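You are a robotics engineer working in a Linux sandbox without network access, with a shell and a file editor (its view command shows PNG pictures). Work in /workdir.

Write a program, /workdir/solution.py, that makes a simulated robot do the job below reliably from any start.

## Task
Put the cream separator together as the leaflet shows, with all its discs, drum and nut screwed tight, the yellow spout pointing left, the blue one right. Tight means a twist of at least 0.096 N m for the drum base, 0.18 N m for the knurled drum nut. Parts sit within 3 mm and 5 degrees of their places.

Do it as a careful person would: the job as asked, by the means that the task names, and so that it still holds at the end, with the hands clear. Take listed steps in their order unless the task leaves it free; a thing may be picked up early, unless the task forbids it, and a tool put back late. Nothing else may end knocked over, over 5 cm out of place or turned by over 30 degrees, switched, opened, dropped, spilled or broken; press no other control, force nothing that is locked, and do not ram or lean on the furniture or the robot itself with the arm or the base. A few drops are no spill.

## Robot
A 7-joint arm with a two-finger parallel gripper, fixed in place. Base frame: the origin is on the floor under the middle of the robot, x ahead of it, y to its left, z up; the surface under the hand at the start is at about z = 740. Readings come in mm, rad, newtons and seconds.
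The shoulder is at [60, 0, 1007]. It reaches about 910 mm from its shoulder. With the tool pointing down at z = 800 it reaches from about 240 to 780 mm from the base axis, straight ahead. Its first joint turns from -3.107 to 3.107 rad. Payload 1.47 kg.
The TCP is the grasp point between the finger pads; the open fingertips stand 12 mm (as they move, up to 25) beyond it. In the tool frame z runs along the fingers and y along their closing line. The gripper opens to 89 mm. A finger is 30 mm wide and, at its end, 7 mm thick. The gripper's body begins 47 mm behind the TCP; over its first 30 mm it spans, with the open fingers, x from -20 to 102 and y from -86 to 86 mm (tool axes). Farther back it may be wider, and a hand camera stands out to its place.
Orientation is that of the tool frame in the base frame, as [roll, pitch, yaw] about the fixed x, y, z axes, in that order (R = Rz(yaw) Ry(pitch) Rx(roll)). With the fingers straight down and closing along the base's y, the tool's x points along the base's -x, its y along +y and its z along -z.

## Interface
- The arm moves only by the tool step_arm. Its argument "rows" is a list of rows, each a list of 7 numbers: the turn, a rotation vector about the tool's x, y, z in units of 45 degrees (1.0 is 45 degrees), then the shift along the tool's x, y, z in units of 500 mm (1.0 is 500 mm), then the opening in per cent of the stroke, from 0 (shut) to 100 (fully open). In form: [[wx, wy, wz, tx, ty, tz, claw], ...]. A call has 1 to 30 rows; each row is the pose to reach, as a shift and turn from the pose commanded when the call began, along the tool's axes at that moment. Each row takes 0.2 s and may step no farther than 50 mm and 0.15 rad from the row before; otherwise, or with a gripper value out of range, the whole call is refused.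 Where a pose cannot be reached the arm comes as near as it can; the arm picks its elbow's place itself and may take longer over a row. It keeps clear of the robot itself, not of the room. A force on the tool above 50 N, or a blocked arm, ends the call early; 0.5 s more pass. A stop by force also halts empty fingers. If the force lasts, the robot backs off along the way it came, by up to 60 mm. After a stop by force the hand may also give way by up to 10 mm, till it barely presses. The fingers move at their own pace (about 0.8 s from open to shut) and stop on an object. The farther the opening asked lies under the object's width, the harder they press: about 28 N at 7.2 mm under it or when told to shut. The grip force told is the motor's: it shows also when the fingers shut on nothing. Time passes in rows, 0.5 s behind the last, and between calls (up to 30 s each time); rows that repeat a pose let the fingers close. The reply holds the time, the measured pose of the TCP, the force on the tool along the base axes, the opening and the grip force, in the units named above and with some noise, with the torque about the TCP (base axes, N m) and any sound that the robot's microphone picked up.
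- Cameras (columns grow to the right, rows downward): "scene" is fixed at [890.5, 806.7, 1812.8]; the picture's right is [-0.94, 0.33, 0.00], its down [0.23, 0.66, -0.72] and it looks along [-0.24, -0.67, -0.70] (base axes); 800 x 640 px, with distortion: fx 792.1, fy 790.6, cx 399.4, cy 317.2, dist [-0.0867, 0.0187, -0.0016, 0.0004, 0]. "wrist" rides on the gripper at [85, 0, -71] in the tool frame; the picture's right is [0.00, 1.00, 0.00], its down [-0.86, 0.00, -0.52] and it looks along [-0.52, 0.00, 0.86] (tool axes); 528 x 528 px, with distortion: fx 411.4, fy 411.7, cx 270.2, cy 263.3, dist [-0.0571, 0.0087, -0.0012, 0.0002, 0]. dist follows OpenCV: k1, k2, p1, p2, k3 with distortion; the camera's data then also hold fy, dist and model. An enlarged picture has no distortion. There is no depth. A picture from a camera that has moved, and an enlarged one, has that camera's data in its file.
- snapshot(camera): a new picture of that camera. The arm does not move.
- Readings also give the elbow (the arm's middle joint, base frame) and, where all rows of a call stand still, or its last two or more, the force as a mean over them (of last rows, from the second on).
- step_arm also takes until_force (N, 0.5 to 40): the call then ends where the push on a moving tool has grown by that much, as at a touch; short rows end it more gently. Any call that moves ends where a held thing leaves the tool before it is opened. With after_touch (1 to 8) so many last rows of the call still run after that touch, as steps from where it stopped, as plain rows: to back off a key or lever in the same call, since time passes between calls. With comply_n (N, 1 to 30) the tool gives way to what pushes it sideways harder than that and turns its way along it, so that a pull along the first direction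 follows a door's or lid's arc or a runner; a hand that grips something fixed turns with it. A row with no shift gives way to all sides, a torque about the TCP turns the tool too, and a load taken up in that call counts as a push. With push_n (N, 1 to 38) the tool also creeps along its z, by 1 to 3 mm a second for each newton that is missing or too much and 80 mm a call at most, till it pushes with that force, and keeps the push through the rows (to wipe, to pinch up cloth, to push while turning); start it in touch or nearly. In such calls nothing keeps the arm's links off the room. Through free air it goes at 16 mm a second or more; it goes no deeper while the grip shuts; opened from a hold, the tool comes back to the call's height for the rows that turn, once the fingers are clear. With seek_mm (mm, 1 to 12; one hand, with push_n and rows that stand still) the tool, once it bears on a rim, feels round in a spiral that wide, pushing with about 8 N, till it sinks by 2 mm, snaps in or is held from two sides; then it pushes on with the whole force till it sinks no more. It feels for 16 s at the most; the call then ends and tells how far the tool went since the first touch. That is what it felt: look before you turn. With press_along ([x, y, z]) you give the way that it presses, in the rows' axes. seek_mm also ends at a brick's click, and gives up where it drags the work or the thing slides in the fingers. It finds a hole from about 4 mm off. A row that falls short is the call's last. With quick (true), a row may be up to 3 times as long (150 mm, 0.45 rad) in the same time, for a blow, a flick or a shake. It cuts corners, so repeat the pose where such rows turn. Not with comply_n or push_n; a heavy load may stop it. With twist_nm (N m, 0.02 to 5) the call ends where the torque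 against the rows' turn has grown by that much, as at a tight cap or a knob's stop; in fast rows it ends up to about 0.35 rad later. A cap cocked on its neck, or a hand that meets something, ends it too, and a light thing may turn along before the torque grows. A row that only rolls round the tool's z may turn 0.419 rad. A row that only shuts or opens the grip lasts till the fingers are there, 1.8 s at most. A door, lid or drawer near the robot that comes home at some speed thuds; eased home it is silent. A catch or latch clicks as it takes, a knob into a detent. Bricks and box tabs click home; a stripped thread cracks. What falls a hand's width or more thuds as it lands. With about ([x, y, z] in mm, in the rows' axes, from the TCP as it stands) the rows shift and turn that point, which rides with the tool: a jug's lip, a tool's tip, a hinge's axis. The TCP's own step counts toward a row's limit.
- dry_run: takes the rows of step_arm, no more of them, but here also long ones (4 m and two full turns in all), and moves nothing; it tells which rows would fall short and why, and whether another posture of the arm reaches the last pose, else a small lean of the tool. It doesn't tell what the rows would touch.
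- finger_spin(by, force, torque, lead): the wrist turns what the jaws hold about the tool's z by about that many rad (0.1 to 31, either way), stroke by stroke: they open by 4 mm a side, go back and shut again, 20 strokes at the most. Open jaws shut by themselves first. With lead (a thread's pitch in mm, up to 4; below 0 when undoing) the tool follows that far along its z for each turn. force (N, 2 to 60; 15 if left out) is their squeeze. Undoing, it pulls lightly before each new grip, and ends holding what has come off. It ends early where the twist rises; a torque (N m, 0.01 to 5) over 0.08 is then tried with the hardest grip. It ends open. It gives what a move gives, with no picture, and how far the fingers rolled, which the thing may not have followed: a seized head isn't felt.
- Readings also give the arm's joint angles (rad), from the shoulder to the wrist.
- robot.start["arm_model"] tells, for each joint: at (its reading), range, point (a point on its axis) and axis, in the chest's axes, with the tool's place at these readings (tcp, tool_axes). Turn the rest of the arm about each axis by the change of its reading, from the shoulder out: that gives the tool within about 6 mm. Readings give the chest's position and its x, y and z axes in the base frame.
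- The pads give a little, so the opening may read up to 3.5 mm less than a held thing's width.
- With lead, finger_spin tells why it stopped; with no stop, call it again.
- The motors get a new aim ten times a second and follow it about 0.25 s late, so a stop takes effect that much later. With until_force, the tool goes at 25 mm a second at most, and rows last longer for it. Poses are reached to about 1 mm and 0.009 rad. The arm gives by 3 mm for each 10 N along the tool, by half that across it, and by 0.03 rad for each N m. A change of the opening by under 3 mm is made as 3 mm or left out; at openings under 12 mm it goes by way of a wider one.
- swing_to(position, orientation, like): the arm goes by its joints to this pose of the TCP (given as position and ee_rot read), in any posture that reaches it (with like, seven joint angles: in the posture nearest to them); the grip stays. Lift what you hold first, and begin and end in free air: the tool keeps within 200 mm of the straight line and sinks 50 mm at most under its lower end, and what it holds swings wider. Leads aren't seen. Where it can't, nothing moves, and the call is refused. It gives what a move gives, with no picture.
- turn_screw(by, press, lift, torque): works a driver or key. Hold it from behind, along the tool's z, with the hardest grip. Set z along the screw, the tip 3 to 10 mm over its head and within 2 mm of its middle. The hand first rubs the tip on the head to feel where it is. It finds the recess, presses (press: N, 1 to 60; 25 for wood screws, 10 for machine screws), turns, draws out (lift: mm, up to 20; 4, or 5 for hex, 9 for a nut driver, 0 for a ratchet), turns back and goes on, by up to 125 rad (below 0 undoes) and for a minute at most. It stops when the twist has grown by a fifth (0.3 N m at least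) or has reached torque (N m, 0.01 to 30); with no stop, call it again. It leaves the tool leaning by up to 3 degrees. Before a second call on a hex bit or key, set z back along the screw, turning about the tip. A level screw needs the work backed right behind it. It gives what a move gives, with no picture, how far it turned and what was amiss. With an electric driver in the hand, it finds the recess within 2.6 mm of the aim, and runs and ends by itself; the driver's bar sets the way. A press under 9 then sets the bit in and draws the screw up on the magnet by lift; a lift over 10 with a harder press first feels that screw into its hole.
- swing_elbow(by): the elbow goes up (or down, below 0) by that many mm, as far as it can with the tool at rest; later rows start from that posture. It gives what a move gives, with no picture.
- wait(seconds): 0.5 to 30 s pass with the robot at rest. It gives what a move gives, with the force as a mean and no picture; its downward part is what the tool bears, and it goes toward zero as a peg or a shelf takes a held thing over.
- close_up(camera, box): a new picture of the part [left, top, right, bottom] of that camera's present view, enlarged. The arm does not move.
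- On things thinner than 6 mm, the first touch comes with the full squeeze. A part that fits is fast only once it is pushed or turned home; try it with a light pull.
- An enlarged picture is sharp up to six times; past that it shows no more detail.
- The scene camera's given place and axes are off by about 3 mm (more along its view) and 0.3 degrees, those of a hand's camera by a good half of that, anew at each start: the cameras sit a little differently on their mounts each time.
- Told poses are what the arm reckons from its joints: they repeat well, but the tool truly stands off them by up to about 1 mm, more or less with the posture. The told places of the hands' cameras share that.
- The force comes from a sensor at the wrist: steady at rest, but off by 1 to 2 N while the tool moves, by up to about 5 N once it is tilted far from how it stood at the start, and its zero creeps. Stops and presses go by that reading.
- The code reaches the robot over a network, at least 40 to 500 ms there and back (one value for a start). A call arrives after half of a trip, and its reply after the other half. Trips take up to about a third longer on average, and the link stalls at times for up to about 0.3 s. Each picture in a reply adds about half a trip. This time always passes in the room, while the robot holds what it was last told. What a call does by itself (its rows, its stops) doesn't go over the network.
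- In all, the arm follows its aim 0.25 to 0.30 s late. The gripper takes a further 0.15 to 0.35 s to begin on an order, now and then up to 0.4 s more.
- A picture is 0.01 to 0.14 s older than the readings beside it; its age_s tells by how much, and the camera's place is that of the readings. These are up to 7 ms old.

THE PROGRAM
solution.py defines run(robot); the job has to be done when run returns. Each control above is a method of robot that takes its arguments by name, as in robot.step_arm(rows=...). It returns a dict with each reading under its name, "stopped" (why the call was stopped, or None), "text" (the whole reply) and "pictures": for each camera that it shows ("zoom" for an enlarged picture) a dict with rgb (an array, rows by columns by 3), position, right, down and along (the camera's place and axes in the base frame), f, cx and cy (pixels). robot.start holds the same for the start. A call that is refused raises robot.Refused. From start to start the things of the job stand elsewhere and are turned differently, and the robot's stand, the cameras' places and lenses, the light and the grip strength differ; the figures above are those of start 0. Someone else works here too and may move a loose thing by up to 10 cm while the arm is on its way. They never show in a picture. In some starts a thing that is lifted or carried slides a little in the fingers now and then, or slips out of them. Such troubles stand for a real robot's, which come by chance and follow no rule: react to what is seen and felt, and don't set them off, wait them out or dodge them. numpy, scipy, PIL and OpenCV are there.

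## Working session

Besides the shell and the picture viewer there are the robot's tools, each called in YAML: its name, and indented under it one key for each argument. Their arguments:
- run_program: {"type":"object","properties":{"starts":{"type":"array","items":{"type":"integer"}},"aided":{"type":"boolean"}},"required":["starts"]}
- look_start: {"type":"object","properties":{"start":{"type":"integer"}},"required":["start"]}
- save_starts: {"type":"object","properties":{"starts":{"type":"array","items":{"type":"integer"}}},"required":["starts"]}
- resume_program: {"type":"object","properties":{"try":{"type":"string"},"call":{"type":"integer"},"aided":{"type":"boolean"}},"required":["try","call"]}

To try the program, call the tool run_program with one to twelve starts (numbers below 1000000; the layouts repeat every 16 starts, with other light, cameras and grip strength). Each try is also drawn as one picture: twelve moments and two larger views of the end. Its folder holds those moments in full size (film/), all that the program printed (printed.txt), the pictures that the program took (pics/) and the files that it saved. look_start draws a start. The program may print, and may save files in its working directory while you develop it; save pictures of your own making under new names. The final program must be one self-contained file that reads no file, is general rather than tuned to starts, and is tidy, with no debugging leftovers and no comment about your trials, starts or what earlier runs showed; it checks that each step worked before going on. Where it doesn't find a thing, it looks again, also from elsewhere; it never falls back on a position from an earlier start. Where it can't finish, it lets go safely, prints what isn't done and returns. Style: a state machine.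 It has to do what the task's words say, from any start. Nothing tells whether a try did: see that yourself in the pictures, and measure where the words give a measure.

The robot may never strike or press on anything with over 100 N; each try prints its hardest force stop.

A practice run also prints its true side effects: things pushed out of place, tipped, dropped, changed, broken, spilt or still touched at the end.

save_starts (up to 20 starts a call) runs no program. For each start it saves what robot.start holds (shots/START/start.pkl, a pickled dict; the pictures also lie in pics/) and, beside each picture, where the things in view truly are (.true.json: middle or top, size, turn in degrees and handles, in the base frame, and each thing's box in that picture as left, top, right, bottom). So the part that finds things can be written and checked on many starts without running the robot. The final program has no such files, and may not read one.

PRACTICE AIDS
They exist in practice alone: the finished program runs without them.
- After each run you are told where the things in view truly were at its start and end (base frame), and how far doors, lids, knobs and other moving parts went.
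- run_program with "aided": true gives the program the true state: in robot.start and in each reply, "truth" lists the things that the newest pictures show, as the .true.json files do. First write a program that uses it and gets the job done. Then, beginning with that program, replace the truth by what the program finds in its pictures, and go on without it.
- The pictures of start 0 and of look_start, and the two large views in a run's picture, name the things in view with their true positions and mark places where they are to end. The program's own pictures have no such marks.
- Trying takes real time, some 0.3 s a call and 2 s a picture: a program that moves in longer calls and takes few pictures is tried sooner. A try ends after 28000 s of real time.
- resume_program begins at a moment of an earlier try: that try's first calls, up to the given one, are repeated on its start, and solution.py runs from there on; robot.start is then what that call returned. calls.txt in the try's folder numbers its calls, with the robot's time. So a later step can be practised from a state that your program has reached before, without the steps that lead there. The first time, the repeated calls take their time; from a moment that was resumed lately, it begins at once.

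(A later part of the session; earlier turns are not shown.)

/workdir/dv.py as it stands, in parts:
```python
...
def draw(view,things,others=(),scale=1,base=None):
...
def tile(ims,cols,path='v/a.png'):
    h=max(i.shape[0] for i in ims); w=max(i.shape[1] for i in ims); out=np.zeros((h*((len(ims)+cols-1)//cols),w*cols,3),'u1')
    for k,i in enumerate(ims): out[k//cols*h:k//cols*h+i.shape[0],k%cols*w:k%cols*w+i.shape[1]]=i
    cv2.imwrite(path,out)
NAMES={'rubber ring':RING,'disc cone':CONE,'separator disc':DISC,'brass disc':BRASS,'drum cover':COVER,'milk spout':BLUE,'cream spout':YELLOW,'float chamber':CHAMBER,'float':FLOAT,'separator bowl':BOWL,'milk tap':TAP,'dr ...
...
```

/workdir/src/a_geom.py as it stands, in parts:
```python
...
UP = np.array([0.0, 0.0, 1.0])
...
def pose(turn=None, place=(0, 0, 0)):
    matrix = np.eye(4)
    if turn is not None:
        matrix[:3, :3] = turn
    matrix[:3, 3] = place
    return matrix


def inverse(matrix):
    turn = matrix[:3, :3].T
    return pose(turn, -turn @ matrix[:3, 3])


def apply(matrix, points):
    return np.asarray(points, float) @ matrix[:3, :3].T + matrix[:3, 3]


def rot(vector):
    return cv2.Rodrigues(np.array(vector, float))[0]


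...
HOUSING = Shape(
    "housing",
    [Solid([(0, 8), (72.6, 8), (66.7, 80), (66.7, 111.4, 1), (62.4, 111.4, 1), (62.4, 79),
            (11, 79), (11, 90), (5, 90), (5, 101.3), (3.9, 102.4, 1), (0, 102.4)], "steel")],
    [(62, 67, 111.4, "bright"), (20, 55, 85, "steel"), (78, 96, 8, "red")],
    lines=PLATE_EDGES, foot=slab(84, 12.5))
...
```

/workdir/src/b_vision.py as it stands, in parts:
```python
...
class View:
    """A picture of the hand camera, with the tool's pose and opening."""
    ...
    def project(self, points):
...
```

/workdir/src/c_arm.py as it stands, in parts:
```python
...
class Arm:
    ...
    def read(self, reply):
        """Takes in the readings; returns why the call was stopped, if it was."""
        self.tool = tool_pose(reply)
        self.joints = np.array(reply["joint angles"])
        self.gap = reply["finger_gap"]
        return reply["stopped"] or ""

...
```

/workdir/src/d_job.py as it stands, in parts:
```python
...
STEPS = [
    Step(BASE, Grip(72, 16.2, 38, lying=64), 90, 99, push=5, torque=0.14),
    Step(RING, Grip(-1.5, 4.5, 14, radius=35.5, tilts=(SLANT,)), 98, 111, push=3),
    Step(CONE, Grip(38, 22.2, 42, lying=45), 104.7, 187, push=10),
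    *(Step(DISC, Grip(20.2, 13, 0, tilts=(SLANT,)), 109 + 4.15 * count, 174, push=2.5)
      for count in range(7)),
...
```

run_program:
  starts: [0,1,5,9]
  aided: true

```text
start 0: the program ran to its end; ended at 52 s after 33 calls; force stops 0; side effects: none; picture: runs/018_start0/film.png
truly, at the start (base frame, mm): rubber ring middle [193.0, -267.0, 752.0], turned -135.0 degrees; disc cone middle [331.0, -177.0, 773.0], turned -128.0 degrees; separator disc middle [456.0, 42.0, 752.0], turned -145.0 degrees; separator disc middle [536.0, 87.0, 752.0], turned -138.0 degrees; separator disc middle [670.0, 223.0, 752.0], turned -102.0 degrees; separator disc middle [485.0, -184.0, 752.0], turned -97.0 degrees; separator disc middle [687.0, 18.0, 752.0], turned -36.0 degrees; separator disc middle [814.0, 75.0, 752.0], turned -81.0 degrees; separator disc middle [557.0, -59.0, 752.0], turned 8.0 degrees; brass disc middle [829.0, -69.0, 758.0], turned -132.0 degrees; drum cover middle [547.0, -385.0, 778.0], turned 102.0 degrees; milk spout middle [246.0, -440.0, 764.0], turned -139.0 degrees; cream spout middle [407.0, -558.0, 760.0], turned -148.0 degrees; float chamber middle [-7.0, -539.0, 767.0], turned -7.0 degrees; float middle [51.0, -396.0, 754.0], turned -148.0 degrees; separator bowl middle [785.0, -238.0, 791.0], turned 44.0 degrees
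truly, at the end (base frame, mm): rubber ring middle [193.0, -267.0, 752.0], turned -135.0 degrees; disc cone middle [331.0, -177.0, 773.0], turned -128.0 degrees; separator disc middle [456.0, 42.0, 752.0], turned -145.0 degrees; separator disc middle [536.0, 87.0, 752.0], turned -138.0 degrees; separator disc middle [670.0, 223.0, 752.0], turned -102.0 degrees; separator disc middle [485.0, -184.0, 752.0], turned -97.0 degrees; separator disc middle [687.0, 18.0, 752.0], turned -36.0 degrees; separator disc middle [814.0, 75.0, 752.0], turned -81.0 degrees; separator disc middle [557.0, -59.0, 752.0], turned 8.0 degrees; brass disc middle [829.0, -69.0, 758.0], turned -132.0 degrees; drum cover middle [547.0, -385.0, 778.0], turned 102.0 degrees; milk spout middle [246.0, -440.0, 764.0], turned -139.0 degrees; cream spout middle [407.0, -558.0, 760.0], turned -148.0 degrees; float chamber middle [-7.0, -539.0, 767.0], turned -7.0 degrees; float middle [51.0, -396.0, 754.0], turned -148.0 degrees; separator bowl middle [785.0, -238.0, 791.0], turned 44.0 degrees
drum base: it found no way there; nothing moved
drum base: it found no way there; nothing moved
drum base: it found no way there; nothing moved
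drum base: it found no way there; nothing moved
drum base: it found no way there; nothing moved
drum base: it found no way there; nothing moved
drum base: it found no way there; nothing moved
drum base: it found no way there; nothing moved
drum base: it found no way there; nothing moved
Not done: drum base, rubber ring, disc cone, steel disc, steel disc, steel disc, steel disc, steel disc, steel disc, steel disc, brass disc, drum cover, drum nut, blue spout, yellow spout, float chamber, float, bowl, milk tap

start 1: the program ran to its end; ended at 312 s after 132 calls; force stops 0; side effects: none; picture: runs/018_start1/film.png
truly, at the start (base frame, mm): rubber ring middle [434.0, -336.0, 742.0], turned -125.0 degrees; disc cone middle [411.0, -51.0, 773.0], turned -145.0 degrees; separator disc middle [404.0, 158.0, 752.0], turned 126.0 degrees; separator disc middle [394.0, 264.0, 752.0], turned 68.0 degrees; separator disc middle [425.0, 409.0, 752.0], turned -179.0 degrees; separator disc middle [537.0, 161.0, 752.0], turned -92.0 degrees; separator disc middle [533.0, 268.0, 752.0], turned -76.0 degrees; separator disc middle [553.0, 412.0, 752.0], turned 146.0 degrees; separator disc middle [521.0, 33.0, 752.0], turned -114.0 degrees; brass disc middle [632.0, 221.0, 758.0], turned -173.0 degrees; drum cover middle [453.0, -154.0, 778.0], turned -92.0 degrees; milk spout middle [596.0, -335.0, 764.0], turned -100.0 degrees; cream spout middle [775.0, -336.0, 760.0], turned -96.0 degrees; float chamber middle [393.0, -581.0, 767.0], turned 108.0 degrees; float middle [540.0, -625.0, 754.0], turned 88.0 degrees; separator bowl middle [728.0, 60.0, 791.0], turned 1.0 degrees
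truly, at the end (base frame, mm): rubber ring middle [434.0, -336.0, 742.0], turned -125.0 degrees; disc cone middle [411.0, -51.0, 773.0], turned -145.0 degrees; separator disc middle [404.0, 158.0, 752.0], turned 126.0 degrees; separator disc middle [394.0, 264.0, 752.0], turned 68.0 degrees; separator disc middle [425.0, 409.0, 752.0], turned -179.0 degrees; separator disc middle [537.0, 161.0, 752.0], turned -92.0 degrees; separator disc middle [533.0, 268.0, 752.0], turned -76.0 degrees; separator disc middle [553.0, 412.0, 752.0], turned 146.0 degrees; separator disc middle [521.0, 33.0, 752.0], turned -114.0 degrees; brass disc middle [632.0, 221.0, 758.0], turned -173.0 degrees; drum cover middle [453.0, -154.0, 778.0], turned -92.0 degrees; milk spout middle [596.0, -335.0, 764.0], turned -100.0 degrees; cream spout middle [775.0, -336.0, 760.0], turned -96.0 degrees; float chamber middle [393.0, -581.0, 767.0], turned 108.0 degrees; float middle [540.0, -625.0, 754.0], turned 88.0 degrees; separator bowl middle [728.0, 60.0, 791.0], turned 1.0 degrees
drum base: the arm fell short of its aim
drum base: the arm fell short of its aim
drum base: the arm fell short of its aim
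drum base: the arm fell short of its aim
drum base: the arm fell short of its aim
drum base: the arm fell short of its aim
drum base: the arm fell short of its aim
drum base: the arm fell short of its aim
drum base: the arm fell short of its aim
Not done: drum base, rubber ring, disc cone, steel disc, steel disc, steel disc, steel disc, steel disc, steel disc, steel disc, brass disc, drum cover, drum nut, blue spout, yellow spout, float chamber, float, bowl, milk tap
drum base: the arm fell short of its aim

start 5: the program ran to its end; ended at 405 s after 176 calls; force stops 0; side effects: none; picture: runs/018_start5/film.png
truly, at the start (base frame, mm): rubber ring middle [298.0, -161.0, 748.0], turned -104.0 degrees; disc cone middle [339.0, -1.0, 773.0], turned 112.0 degrees; separator disc middle [286.0, 237.0, 752.0], turned -96.0 degrees; separator disc middle [286.0, 365.0, 752.0], turned 80.0 degrees; separator disc middle [353.0, 508.0, 752.0], turned 173.0 degrees; separator disc middle [429.0, 278.0, 752.0], turned -115.0 degrees; separator disc middle [386.0, 379.0, 752.0], turned -131.0 degrees; separator disc middle [520.0, 472.0, 752.0], turned -125.0 degrees; separator disc middle [542.0, 251.0, 752.0], turned 123.0 degrees; brass disc middle [533.0, 361.0, 758.0], turned -104.0 degrees; drum cover middle [501.0, 142.0, 778.0], turned -92.0 degrees; milk spout middle [483.0, -239.0, 764.0], turned -79.0 degrees; cream spout middle [650.0, -235.0, 760.0], turned -89.0 degrees; float chamber middle [419.0, -453.0, 767.0], turned -179.0 degrees; float middle [298.0, -374.0, 754.0], turned 174.0 degrees; separator bowl middle [746.0, 253.0, 791.0], turned 65.0 degrees
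truly, at the end (base frame, mm): rubber ring middle [497.0, -10.0, 840.0], turned -26.0 degrees; disc cone middle [498.0, -10.0, 878.0], turned 67.0 degrees; separator disc middle [286.0, 237.0, 752.0], turned -96.0 degrees; separator disc middle [286.0, 365.0, 752.0], turned 80.0 degrees; separator disc middle [353.0, 508.0, 752.0], turned 173.0 degrees; separator disc middle [429.0, 278.0, 752.0], turned -115.0 degrees; separator disc middle [386.0, 379.0, 752.0], turned -131.0 degrees; separator disc middle [520.0, 472.0, 752.0], turned -125.0 degrees; separator disc middle [498.0, -10.0, 861.0], turned 96.0 degrees; brass disc middle [533.0, 361.0, 758.0], turned -104.0 degrees; drum cover middle [501.0, 142.0, 778.0], turned -92.0 degrees; milk spout middle [483.0, -239.0, 764.0], turned -79.0 degrees; cream spout middle [650.0, -235.0, 760.0], turned -89.0 degrees; float chamber middle [419.0, -453.0, 767.0], turned -179.0 degrees; float middle [298.0, -374.0, 754.0], turned 174.0 degrees; separator bowl middle [746.0, 253.0, 791.0], turned 65.0 degrees
steel disc: it is no longer where it was seen

start 9: the program ran to its end; ended at 157 s after 68 calls; force stops 0; side effects: none; picture: runs/018_start9/film.png
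truly, at the start (base frame, mm): rubber ring middle [349.0, -159.0, 748.0], turned -101.0 degrees; disc cone middle [624.0, 106.0, 773.0], turned -84.0 degrees; separator disc middle [411.0, 243.0, 752.0], turned -90.0 degrees; separator disc middle [347.0, 335.0, 752.0], turned -84.0 degrees; separator disc middle [348.0, 458.0, 752.0], turned 45.0 degrees; separator disc middle [530.0, 246.0, 752.0], turned -174.0 degrees; separator disc middle [460.0, 334.0, 752.0], turned -100.0 degrees; separator disc middle [516.0, 430.0, 752.0], turned -170.0 degrees; separator disc middle [622.0, 210.0, 752.0], turned -9.0 degrees; brass disc middle [637.0, 333.0, 758.0], turned 97.0 degrees; drum cover middle [387.0, -48.0, 778.0], turned 64.0 degrees; milk spout middle [537.0, -282.0, 764.0], turned -87.0 degrees; cream spout middle [709.0, -265.0, 760.0], turned -96.0 degrees; float chamber middle [444.0, -513.0, 767.0], turned 49.0 degrees; float middle [411.0, -364.0, 754.0], turned 66.0 degrees; separator bowl middle [845.0, 210.0, 791.0], turned 92.0 degrees
truly, at the end (base frame, mm): rubber ring middle [349.0, -159.0, 748.0], turned -101.0 degrees; disc cone middle [624.0, 106.0, 773.0], turned -84.0 degrees; separator disc middle [411.0, 243.0, 752.0], turned -90.0 degrees; separator disc middle [347.0, 335.0, 752.0], turned -84.0 degrees; separator disc middle [348.0, 458.0, 752.0], turned 45.0 degrees; separator disc middle [530.0, 246.0, 752.0], turned -174.0 degrees; separator disc middle [460.0, 334.0, 752.0], turned -100.0 degrees; separator disc middle [516.0, 430.0, 752.0], turned -170.0 degrees; separator disc middle [622.0, 210.0, 752.0], turned -9.0 degrees; brass disc middle [637.0, 333.0, 758.0], turned 97.0 degrees; drum cover middle [387.0, -48.0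, 778.0], turned 64.0 degrees; milk spout middle [537.0, -282.0, 764.0], turned -87.0 degrees; cream spout middle [709.0, -265.0, 760.0], turned -96.0 degrees; float chamber middle [444.0, -513.0, 767.0], turned 49.0 degrees; float middle [411.0, -364.0, 754.0], turned 66.0 degrees; separator bowl middle [845.0, 210.0, 791.0], turned 92.0 degrees
drum base: it does not show in the fingers
drum base: it does not show in the fingers
drum base: it does not show in the fingers
drum base: it does not show in the fingers
drum base: it does not show in the fingers
drum base: it does not show in the fingers
drum base: it does not show in the fingers
drum base: it does not show in the fingers
drum base: it does not show in the fingers
Not done: drum base, rubber ring, disc cone, steel disc, steel disc, steel disc, steel disc, steel disc, steel disc, steel disc, brass disc, drum cover, drum nut, blue spout, yellow spout, float chamber, float, bowl, milk tap
```

```bash
cd /workdir; cut -c1-150 runs/018_start5/out.txt; echo; head -12 runs/018_start0/out.txt | cut -c1-150
```

```text
    0 SURVEY drum base #0 q 
    4    swing [1.276, -0.611, 0.014, 2.054, 0.016, 1.023, -0.016]
   21 CALIBRATE drum base #13 q 
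   28    swing [-0.023, -0.737, 0.0, 2.126, 0.002, 1.079, -0.002]
   31    fit #17 housing s0.84 v0.85 d[ 0.2 -0.1  1.2] lean 0.1 rot 1.5 
   35    fit #19 housing s0.82 v1.00 d[ 0.4 -0.3  1.8] lean 0.3 rot 1.1 
   39    fit #21 housing s0.75 v0.84 d[-0.2  0.2  1.5] lean 0.4 rot 0.4 
   46    OUT OF REACH [0.677, -1.789, -1.079, 3.163, -1.573, 1.175, 0.738]
   46    fit #23 housing s0.80 v1.00 d[-1.  0.  2.] lean 0.0 rot 1.1 
   50    fit #25 housing s0.85 v1.00 d[0.7 0.6 1.4] lean 0.3 rot 1.0 
   54    fit #27 housing s0.78 v0.81 d[-0.   0.1  1.3] lean 0.1 rot 0.9 
   68    lower TOUCH z 877.0 F [0.1 0.  0.4]
   70    calib rim 851.8 [1.7 0.2 2. ] [ 1.4 -0.4 -5.2] housing [498.6 -10.2 740.4] yaw 0.3
   70    stock 19 of 19
   70 CHOOSE drum base #33 q [ 1.5 -1.  -1.2  2.4 -1.   1.4  0.8]
   89    swing [-0.024, -0.74, -0.003, 2.131, 0.003, 1.07, -0.007]
   89 APPROACH drum base #35 q 
   89    plan r 291 swivel -0.12 tilt -0.00
   94    fit #38 base s0.78 v1.00 d[-2.1 -0.6  0.2] lean 0.1 rot 0.1 
   94 TAKE drum base #38 q 
   96    fit #40 base s0.83 v1.00 d[ 0.2 -0.1  0.1] lean 0.3 rot 0.2 
   96    fit #40 base* s0.81 v1.00 d[ 0.2 -0.1  0.1] lean 0.4 rot 0.3 
  104    lower free z -0.9 F [ 0.1 -0.3 -0.2]
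  110    fit #48 base s0.85 v1.00 d[ 0.1 -0.1 -0.1] lean 0.5 rot 0.2 
  112    grip (0.0,) 16.0
  114 WEIGH_UP drum base #50 q 
  114    fit #51 base s0.90 v0.77 d[-0.8  0.2  0. ] lean 0.6 rot 0.2 
  114    fit #51 base s0.85 v0.79 d[-1.6  0.  -0.8] lean 1.9 rot 2.3 
  114 PUT_ON drum base #51 q 
  118    fit #53 base s0.85 v0.77 d[-0. -0.  0.] lean 0.2 rot 0.0 
  118    fit #53 base s0.85 v0.77 d[-0. -0.  0.] lean 0.2 rot 0.0 
  118    fit #53 housing s0.72 v0.76 d[-0.   0.4 -0.7] lean 0.0 rot 0.0 
  118    stack shift [-0.   0.4]
  124    lower free z 107.7 F [ 0.3 -0.4 -2.2]
  131    lower TOUCH z 93.8 F [-1.7  1.4 -1.5]
  131 SCREW drum base #61 q 
  193    spin [498.2, -9.7, 925.7] 18.326 None 25.3
  218    spin [498.1, -9.5, 925.7] 0.175 the twist at the wrist rose to the torque asked for 25.3
  220    grip (38,) 38.1
  222 CHECK drum base #68 q 
  225    fit #70 base s0.79 v1.00 d[ 0.3  0.3 -0.6] lean 0.5 rot 0.5 
  225 CHOOSE rubber ring #70 q [-0.  -0.1 -0.   2.   0.   1.3 -0. ]
  225 APPROACH rubber ring #70 q 
  225    plan r 274 swivel -2.67 tilt 0.64
  234    fit #74 ring s0.78 v1.00 d[-1.8  0.4  3.6] lean 8.8 rot 0.7 true [-0.1  0.3  2.4] tilt 9
  234 TAKE rubber ring #74 q 
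  237    fit #76 ring s0.82 v0.70 d[0.1 0.2 0.7] lean 8.4 rot 0.9 true [-0.2  0.1  1.7] tilt 9
  237    fit #76 ring* s0.80 v1.00 d[0.  0.1 0.1] lean 8.9 rot 0.1 true [-0.1  0.2  2.3] tilt 9
  244    lower free z 3.5 F [0.3 0.7 0.9]
  248    fit #84 ring s0.78 v0.70 d[0.5 0.1 0.2] lean 8.5 rot 0.5 true [-0.6  0.1  2.1] tilt 9
  250    grip (0.0,) 4.5
  252 WEIGH_UP rubber ring #86 q 
  252    fit #87 ring s0.72 v0.53 d[ 1.7 -0.1  0.3] lean 8.6 rot 0.8 true [-0.1  0.1  2.1] tilt 9
  252    fit #87 ring s0.79 v0.53 d[ 1.8 -0.   0.5] lean 8.9 rot 1.0 true [-0.2 -0.   1.9] tilt 9
  252 PUT_ON rubber ring #87 q 
  257    fit #89 ring s0.75 v0.53 d[0.  0.1 0.2] lean 0.3 rot 0.2 true [-0.2  0.5  2.2] tilt 0
  257    fit #89 ring s0.77 v0.53 d[0.  0.1 0.1] lean 0.7 rot 0.6 true [-0.2  0.6  2.3] tilt 0
  257    fit #89 housing s0.89 v0.39 d[-0.9 -0.5 -0.1] lean 0.0 rot 0.0 
  257    stack shift [-0.9 -0.5]
  266    lower free z 119.9 F [1.2 0.5 0.9]
  273    lower TOUCH z 106.8 F [1.4 0.  1.4]
  275    grip (14,) 13.4
  277 CHECK rubber ring #99 q 
  282    fit #101 ring s0.72 v0.81 d[-0.6 -0.1  0.9] lean 2.1 rot 2.1 true [-1.  -0.6  1.8] tilt 4
  282 CHOOSE disc cone #101 q [ 0.1 -0.2 -0.1  2.2 -0.   1.1  0. ]
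  282 APPROACH disc cone #101 q 
  282    plan r 283 swivel 0.79 tilt -0.01
  287    fit #104 cone s0.80 v1.00 d[-3.1 -0.5  0.1] lean 0.2 rot 0.3 true [-0.7  0.7  1. ] tilt 0
  287 TAKE disc cone #104 q 
  290    fit #106 cone s0.86 v1.00 d[ 0.  -0.  -0.1] lean 0.3 rot 0.3 true [-0.6  0.8  1.1] tilt 0
  290    fit #106 cone* s0.83 v1.00 d[ 0.   0.  -0.2] lean 0.3 rot 0.3 true [-0.6  0.8  1.2] tilt 0
  298    lower free z -1.4 F [ 0.  -0.2 -0.2]
  302    fit #114 cone s0.94 v0.99 d[-0.1 -0.1 -0.3] lean 0.5 rot 0.2 true [-0.5  0.9  1.5] tilt 0
  304    grip (0.0,) 22.1
  306 WEIGH_UP disc cone #116 q 
  306    fit #117 cone s0.95 v0.46 d[-0.3  0.1 -0.1] lean 0.3 rot 0.1 true [-0.8  0.4  1.2] tilt 0
  306    fit #117 cone s0.95 v0.46 d[-0.3  0.1 -0.1] lean 0.3 rot 0.1 true [-0.8  0.4  1.3] tilt 0
  306 PUT_ON disc cone #117 q 
  310    fit #119 cone s0.95 v0.46 d[-0.1  0.  -0.1] lean 0.1 rot 0.1 true [ 0.2 -0.4  0.6] tilt 0
  310    fit #119 cone s0.95 v0.46 d[-0.1  0.  -0.1] lean 0.1 rot 0.1 true [ 0.2 -0.4  0.6] tilt 0
  310    fit #119 housing s0.85 v0.67 d[ 0.   0.3 -0.2] lean 0.0 rot 0.0 
  310    stack shift [0.  0.3]
  316    lower free z 195.6 F [-0.1 -0.2 -0.4]
  323    lower free z 175.8 F [-2.5  1.5  2.8]
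  328    lower TOUCH z 104.4 F [-0.6  0.9  0.3]
  330    grip (42,) 41.9
  332 CHECK disc cone #130 q 
  334    fit #132 cone s0.83 v0.94 d[ 0.4  0.3 -1.4] lean 0.6 rot 0.6 true [-0.6  0.1  1.6] tilt 0
  334 CHOOSE steel disc #132 q [ 0.1 -0.1 -0.1  2.1 -0.   1.2  0. ]
  334 APPROACH steel disc #132 q 
  334    plan r 541 swivel -1.02 tilt 0.79
  340    fit #135 disc s0.79 v1.00 d[-1.8 -1.   0.9] lean 0.1 rot 0.0 true [-0.2  0.1  0.6] tilt 0
  340 TAKE steel disc #135 q 
  343    fit #137 disc s0.56 v0.26 d[ 0.1 -0.5 -0.4] lean 0.1 rot 0.0 true [-0.3  0.6  1. ] tilt 0
  343    fit #137 disc* s0.73 v1.00 d[ 0.1 -0.3 -0.4] lean 0.3 rot 0.2 true [-0.3  0.4  1. ] tilt 0
  349    lower free z -0.9 F [ 0.5 -1.5  0. ]
  353    fit #145 disc s0.50 v0.32 d[ 0.1 -0.3  0.3] lean 0.3 rot 0.0 true [-0.3  0.7  0.6] tilt 0
  353 !! Setback it is no longer where it was seen
  353 RECOVER steel disc #145 q [ 0.3  0.5  0.4  2.1 -1.4  0.9  2.3]
  354    grip (0,) 0.0
  356 SEARCH steel disc #147 q 
  360    stock 16 of 16
  360 CHOOSE steel disc #149 q [ 0.6 -0.4 -0.1  2.4 -0.1  0.5  0.1]
  360 APPROACH steel disc #149 q 
  360    plan r 541 swivel -1.02 tilt 0.78
  366    fit #152 disc s0.79 v1.00 d[-1.4 -0.8  0.1] lean 0.1 rot 0.1 true [ 0.2  0.2 -0.2] tilt 0
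  366 TAKE steel disc #152 q 
  369    fit #154 disc s0.56 v0.27 d[ 0.6 -0.5 -0.6] lean 0.1 rot 0.0 true [-0.4  0.7  0.4] tilt 0
  369    fit #154 disc* s0.73 v1.00 d[ 0.3 -0.4 -0.9] lean 0.1 rot 0.2 true [-0.2  0.5  0.6] tilt 0
  374    lower free z -0.0 F [ 0.4 -1.2 -0.3]
  378    fit #161 disc s0.53 v0.30 d[ 0.2 -0.1 -0.1] lean 0.1 rot 0.0 true [-0.3  0.6  0.7] tilt 0
  380    grip (13,) 12.5
  382 WEIGH_UP steel disc #163 q 
  382    fit #164 disc s0.70 v0.23 d[ 0.2  0.8 -0. ] lean 0.3 rot 0.2 true [-0.2  0.7  0.7] tilt 0
  382    fit #164 disc s0.70 v0.23 d[ 0.2  0.8 -0. ] lean 0.4 rot 0.2 true [-0.2  0.7  0.7] tilt 0
  382 PUT_ON steel disc #164 q 
  386    fit #166 disc s0.85 v0.24 d[0.1 0.1 0.1] lean 0.3 rot 0.2 true [-0.5  0.9  0.6] tilt 1
  386    fit #166 disc s0.83 v0.24 d[0.1 0.1 0.1] lean 0.5 rot 0.3 true [-0.5  0.9  0.6] tilt 1
  386    fit #166 housing s0.92 v0.57 d[ 0.3 -1.   0.1] lean 0.0 rot 0.0 
  386    stack shift [ 0.3 -1. ]
  392    lower free z 181.9 F [ 0.4 -0.8  0. ]
  396    lower TOUCH z 170.8 F [ 0.4 -0.8  1.2]
  398    grip (0,) 0.0
  400 CHECK steel disc #174 q 
  405    fit #176 disc s0.87 v0.75 d[ 0.9  0.7 -0.1] lean 0.2 rot 0.2 true [-1.4 -0.4  0. ] tilt 0
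  405 END

    0 SURVEY drum base #0 q 
    4    swing [-1.293, -0.618, -0.003, 2.061, -0.002, 1.018, 0.002]
   23 CALIBRATE drum base #13 q 
   30 !! Refused it found no way there; nothing moved
   30 RECOVER drum base #15 q [-0.5 -0.8 -0.1  2.1 -0.2  1.1  0.1]
   30 CALIBRATE drum base #15 q 
   32 !! Refused it found no way there; nothing moved
   32 RECOVER drum base #17 q [-0.5 -0.7 -0.1  2.1 -0.2  1.1  0.1]
   32 CALIBRATE drum base #17 q 
   34 !! Refused it found no way there; nothing moved
   34 RECOVER drum base #19 q [-0.5 -0.8 -0.1  2.1 -0.2  1.1  0.1]
   34 CALIBRATE drum base #19 q 
```

```bash
cd /workdir && sed -n '10,62p' runs/018_start1/out.txt | cut -c1-150; echo; sed -n '11,42p' runs/018_start9/out.txt | cut -c1-150
```

```text
   52    OUT OF REACH [0.253, 1.121, 0.024, 0.463, 2.536, -1.618, -1.459]
   52 !! Setback the arm fell short of its aim
   52 RECOVER drum base #26 q [ 0.3  1.1  0.   0.5  2.5 -1.6 -1.5]
   52 CALIBRATE drum base #26 q 
   61    swing [-0.208, -0.749, 0.002, 2.142, 0.009, 1.065, -0.009]
   64    fit #30 housing s0.87 v0.78 d[0.5 0.2 0.5] lean 0.1 rot 0.3 
   69    fit #32 housing s0.84 v1.00 d[ 0.3 -0.7  0.8] lean 0.1 rot 0.6 
   73    fit #34 housing s0.82 v0.83 d[-0.6  0.3  0.6] lean 0.2 rot 0.2 
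   78    fit #36 housing s0.79 v1.00 d[-0.5  0.4  0.7] lean 0.3 rot 0.3 
   82    fit #38 housing s0.86 v1.00 d[0.4 1.1 1. ] lean 0.2 rot 0.4 
   84    OUT OF REACH [0.248, 1.136, 0.065, 0.435, 2.498, -1.639, -1.459]
   84 !! Setback the arm fell short of its aim
   84 RECOVER drum base #39 q [ 0.2  1.1  0.1  0.4  2.5 -1.6 -1.5]
   84 CALIBRATE drum base #39 q 
   92    swing [-0.202, -0.745, 0.0, 2.135, 0.002, 1.073, 0.002]
   95    fit #43 housing s0.86 v0.80 d[ 0.5 -0.4  0.6] lean 0.1 rot 0.3 
  100    fit #45 housing s0.83 v1.00 d[0.4 0.1 0.8] lean 0.1 rot 0.6 
  104    fit #47 housing s0.83 v0.84 d[-0.4  0.3  0.7] lean 0.2 rot 0.2 
  110    fit #49 housing s0.79 v1.00 d[-0.4  0.4  0.8] lean 0.3 rot 0.3 
  114    fit #51 housing s0.85 v1.00 d[0.4 1.  0.9] lean 0.2 rot 0.4 
  115    OUT OF REACH [0.25, 1.143, 0.03, 0.417, 2.531, -1.641, -1.466]
  115 !! Setback the arm fell short of its aim
  115 RECOVER drum base #52 q [ 0.2  1.1  0.   0.4  2.5 -1.6 -1.5]
  115 CALIBRATE drum base #52 q 
  127    swing [-0.215, -0.744, 0.007, 2.135, 0.01, 1.072, -0.007]
  130    fit #56 housing s0.85 v0.80 d[ 0.5 -0.4  0.2] lean 0.1 rot 0.3 
  134    fit #58 housing s0.85 v1.00 d[ 0.5 -0.7  0.9] lean 0.2 rot 0.6 
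  138    fit #60 housing s0.84 v0.84 d[0.3 0.3 0.5] lean 0.2 rot 0.3 
  144    fit #62 housing s0.79 v1.00 d[0.2 0.4 0.9] lean 0.3 rot 0.3 
  148    fit #64 housing s0.84 v1.00 d[0.4 1.1 1. ] lean 0.2 rot 0.4 
  150    OUT OF REACH [0.244, 1.131, 0.084, 0.449, 2.48, -1.635, -1.449]
  150 !! Setback the arm fell short of its aim
  150 RECOVER drum base #65 q [ 0.2  1.1  0.1  0.4  2.5 -1.6 -1.4]
  150 CALIBRATE drum base #65 q 
  159    swing [-0.202, -0.745, 0.002, 2.136, 0.002, 1.07, 0.003]
  162    fit #69 housing s0.86 v0.79 d[0.5 0.4 0.3] lean 0.1 rot 0.3 
  167    fit #71 housing s0.84 v1.00 d[ 0.3 -0.9  1.1] lean 0.1 rot 0.6 
  171    fit #73 housing s0.84 v0.84 d[-0.4  0.2  0.7] lean 0.2 rot 0.3 
  176    fit #75 housing s0.78 v1.00 d[0.3 0.6 1. ] lean 0.3 rot 0.3 
  180    fit #77 housing s0.85 v1.00 d[0.4 1.  0.9] lean 0.2 rot 0.4 
  182    OUT OF REACH [0.251, 1.14, 0.07, 0.428, 2.489, -1.641, -1.457]
  182 !! Setback the arm fell short of its aim
  182 RECOVER drum base #78 q [ 0.3  1.1  0.1  0.4  2.5 -1.6 -1.5]
  182 CALIBRATE drum base #78 q 
  191    swing [-0.204, -0.745, 0.0, 2.136, 0.002, 1.07, -0.002]
  194    fit #82 housing s0.87 v0.79 d[0.4 0.5 0.5] lean 0.1 rot 0.4 
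  199    fit #84 housing s0.83 v1.00 d[ 0.5 -0.9  0.9] lean 0.2 rot 0.6 
  203    fit #86 housing s0.84 v0.83 d[-0.5  0.2  0.6] lean 0.2 rot 0.3 
  208    fit #88 housing s0.79 v1.00 d[-0.6  0.7  0.9] lean 0.3 rot 0.3 
  212    fit #90 housing s0.86 v1.00 d[0.2 1.  1. ] lean 0.2 rot 0.6 
  214    OUT OF REACH [0.251, 1.131, 0.035, 0.436, 2.527, -1.632, -1.461]
  214 !! Setback the arm fell short of its aim
  214 RECOVER drum base #91 q [ 0.3  1.1  0.   0.4  2.5 -1.6 -1.5]

   72    lower TOUCH z 876.8 F [-0.3  0.   0.8]
   73    calib rim 851.6 [-1.1  1.1 -1.1] [ 2.5 -1.4 -2.4] housing [548.9 -10.3 740.1] yaw 0.0
   73    stock 19 of 19
   73 CHOOSE drum base #33 q [-0.3 -0.1  0.2  2.3  0.   0.9 -0. ]
   73 APPROACH drum base #33 q 
   73    plan r 368 swivel -0.72 tilt -0.20
  103    fit #36 base s0.65 v1.00 d[-2.  -2.1  0.4] lean 108.0 rot 0.5 
  103 TAKE drum base #36 q 
  106    fit #38 base s0.63 v0.68 d[0.3 0.  0.3] lean 108.1 rot 0.4 
  106    fit #38 base* s0.67 v1.00 d[ 0.3 -0.   0.3] lean 108.1 rot 0.5 
  116    lower free z 36.5 F [-0.2 -0.2  0.2]
  121    fit #46 base s0.64 v0.32 d[-1.3  0.6 -1.1] lean 109.2 rot 1.2 
  123    grip (0.0,) 15.5
  125 WEIGH_UP drum base #48 q 
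  125    fit #49 base s0.94 v0.08 d[-1.6 -0.3 -0.9] lean 109.5 rot 1.1 
  125    fit #49 base s0.95 v0.08 d[-3.1 -0.6 -3.3] lean 108.6 rot 1.5 
  125 !! Setback it does not show in the fingers
  125 RECOVER drum base #49 q [-0.1  0.1  0.4  2.5  0.1  0.8  0.6]
  128 WEIGH_UP drum base #50 q 
  128    fit #51 base s0.96 v0.08 d[-1.7 -0.3 -1. ] lean 109.5 rot 1.2 
  128    fit #51 base s0.97 v0.08 d[-3.  -0.4 -3. ] lean 108.8 rot 1.1 
  128 !! Setback it does not show in the fingers
  128 RECOVER drum base #51 q [-0.1  0.   0.4  2.5  0.2  0.8  0.6]
  130 WEIGH_UP drum base #52 q 
  130    fit #53 base s0.96 v0.08 d[-1.7 -0.2 -1. ] lean 109.5 rot 1.1 
  130    fit #53 base s0.96 v0.08 d[-3.1 -0.4 -3.3] lean 108.7 rot 1.3 
  130 !! Setback it does not show in the fingers
  130 RECOVER drum base #53 q [-0.1 -0.   0.4  2.5  0.2  0.9  0.5]
  133 WEIGH_UP drum base #54 q 
  133    fit #55 base s0.96 v0.08 d[-1.7 -0.2 -1. ] lean 109.5 rot 1.1 
  133    fit #55 base s0.96 v0.08 d[-2.9 -0.5 -2.9] lean 108.9 rot 1.3 
  133 !! Setback it does not show in the fingers
```

```bash
cd /workdir && cat >> dv.py <<'E'
import json
from PIL import Image
SH={s.name:s for s in [HOUSING,*NAMES.values()]}
def load(run):
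    d=glob.glob(f'/workdir/runs/{run}*')[0]; L=pickle.load(open(d+'/log.pkl','rb')); out={}
    for l in L: l['dir']=d; out[l['n']]=l
    return out
def view_of(l):
    f=glob.glob('%s/pics/*%03d_wrist.png'%(l['dir'],l['n']+l.get('off',0)))
    f=[x for x in f if int(os.path.basename(x).split('_')[0])==l['n']+l.get('off',0)][0]
    return View(dict(l['pic'],rgb=np.array(Image.open(f).convert('RGB'))),l['mount'],l['corr'],l['gap'])
def things_of(l,key): return [(SH[n],p) for n,p in l[key]]
def part_of(l,v):
    st=STEPS[min(l['step'],18)]
    if l['state']=='check': return st.shape,l['stack'][0][1]@pose(rot((st.yaw or 0)*UP),st.seat*UP)
    return st.shape,(v.tool@inverse(l['hold']) if l['held'] else l['place'])
E
cat > sv.py <<'E'
# python3 sv.py cols scale crop run:n,n,n run:n ...
exec(open('/workdir/dv.py').read())
cols,scale,crop=int(sys.argv[1]),float(sys.argv[2]),int(sys.argv[3]); ims=[]
for a in sys.argv[4:]:
    r,ns=a.split(':'); L=load(r)
    for n in ns.split(','):
        l=L[int(n)]; v=view_of(l); t=part_of(l,v)
        im=draw(v,[t] if t[1] is not None and not os.environ.get('RAW') else [],things_of(l,'stack') if not l['held'] else (),scale)
        if crop and t[1] is not None:
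            c=np.clip(v.project(apply(t[1],t[0].top/2*UP)),crop/2,528-crop/2)*scale; h=int(crop*scale/2); x,y=c.astype(int); im=im[y-h:y+h,x-h:x+h].copy()
        cv2.putText(im,'%s %s %s'%(r,n,l['state']),(4,14),0,.5,(0,255,255),1); ims.append(im)
tile(ims,cols)
E
ls runs/018_start5/pics | sed -n '30,50p' | tr '\n' ' '; sed -n '134,147p' runs/018_start5/calls.txt | tr '\n' ';'
```

```text
049_wrist.png 051_wrist.json 051_wrist.png 061_wrist.json 061_wrist.png 065_wrist.json 065_wrist.png 067_wrist.json 067_wrist.png 088_wrist.json 088_wrist.png 093_wrist.json 093_wrist.png 095_wrist.json 095_wrist.png 104_wrist.json 104_wrist.png 107_wrist.json 107_wrist.png 110_wrist.json 110_wrist.png 134 339.6 s step_arm;135 339.8 s snapshot;136 342.6 s step_arm;137 342.7 s snapshot;138 344.1 s step_arm;139 345.8 s step_arm;140 347.4 s step_arm;141 348.9 s step_arm;142 350.2 s step_arm;143 351.4 s step_arm;144 352.7 s step_arm;145 352.9 s snapshot;146 354.2 s step_arm;147 356.1 s step_arm;
```

```bash
cd /workdir && python3 - <<'E'
s=open('dv.py').read()
s=s.replace("    for l in L: l['dir']=d; out[l['n']]=l\n","    F=sorted(glob.glob(d+'/pics/*_wrist.png'),key=lambda f:int(os.path.basename(f).split('_')[0]))\n    P={tuple(json.load(open(f[:-3]+'json'))['position']):f for f in F[:0]}\n    for l,f in zip(L,F[len(F)-len(L):] if len(F)!=len(L)+1 else F[1:]): l['file']=f; out[l['n']]=l\n")
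i=s.index("    f=glob.glob('%s/pics"); j=s.index("    return View(dict(l['pic']")
s=s[:i]+"    f=l['file']\n"+s[j:]
s=s.replace("    P={tuple(json.load(open(f[:-3]+'json'))['position']):f for f in F[:0]}\n","")
open('dv.py','w').write(s)
E
python3 sv.py 4 0.75 0 018_start5:135,137,145,166,84,89,101,176 018_start9:36,38,46,49
```

```text
(no output)
```

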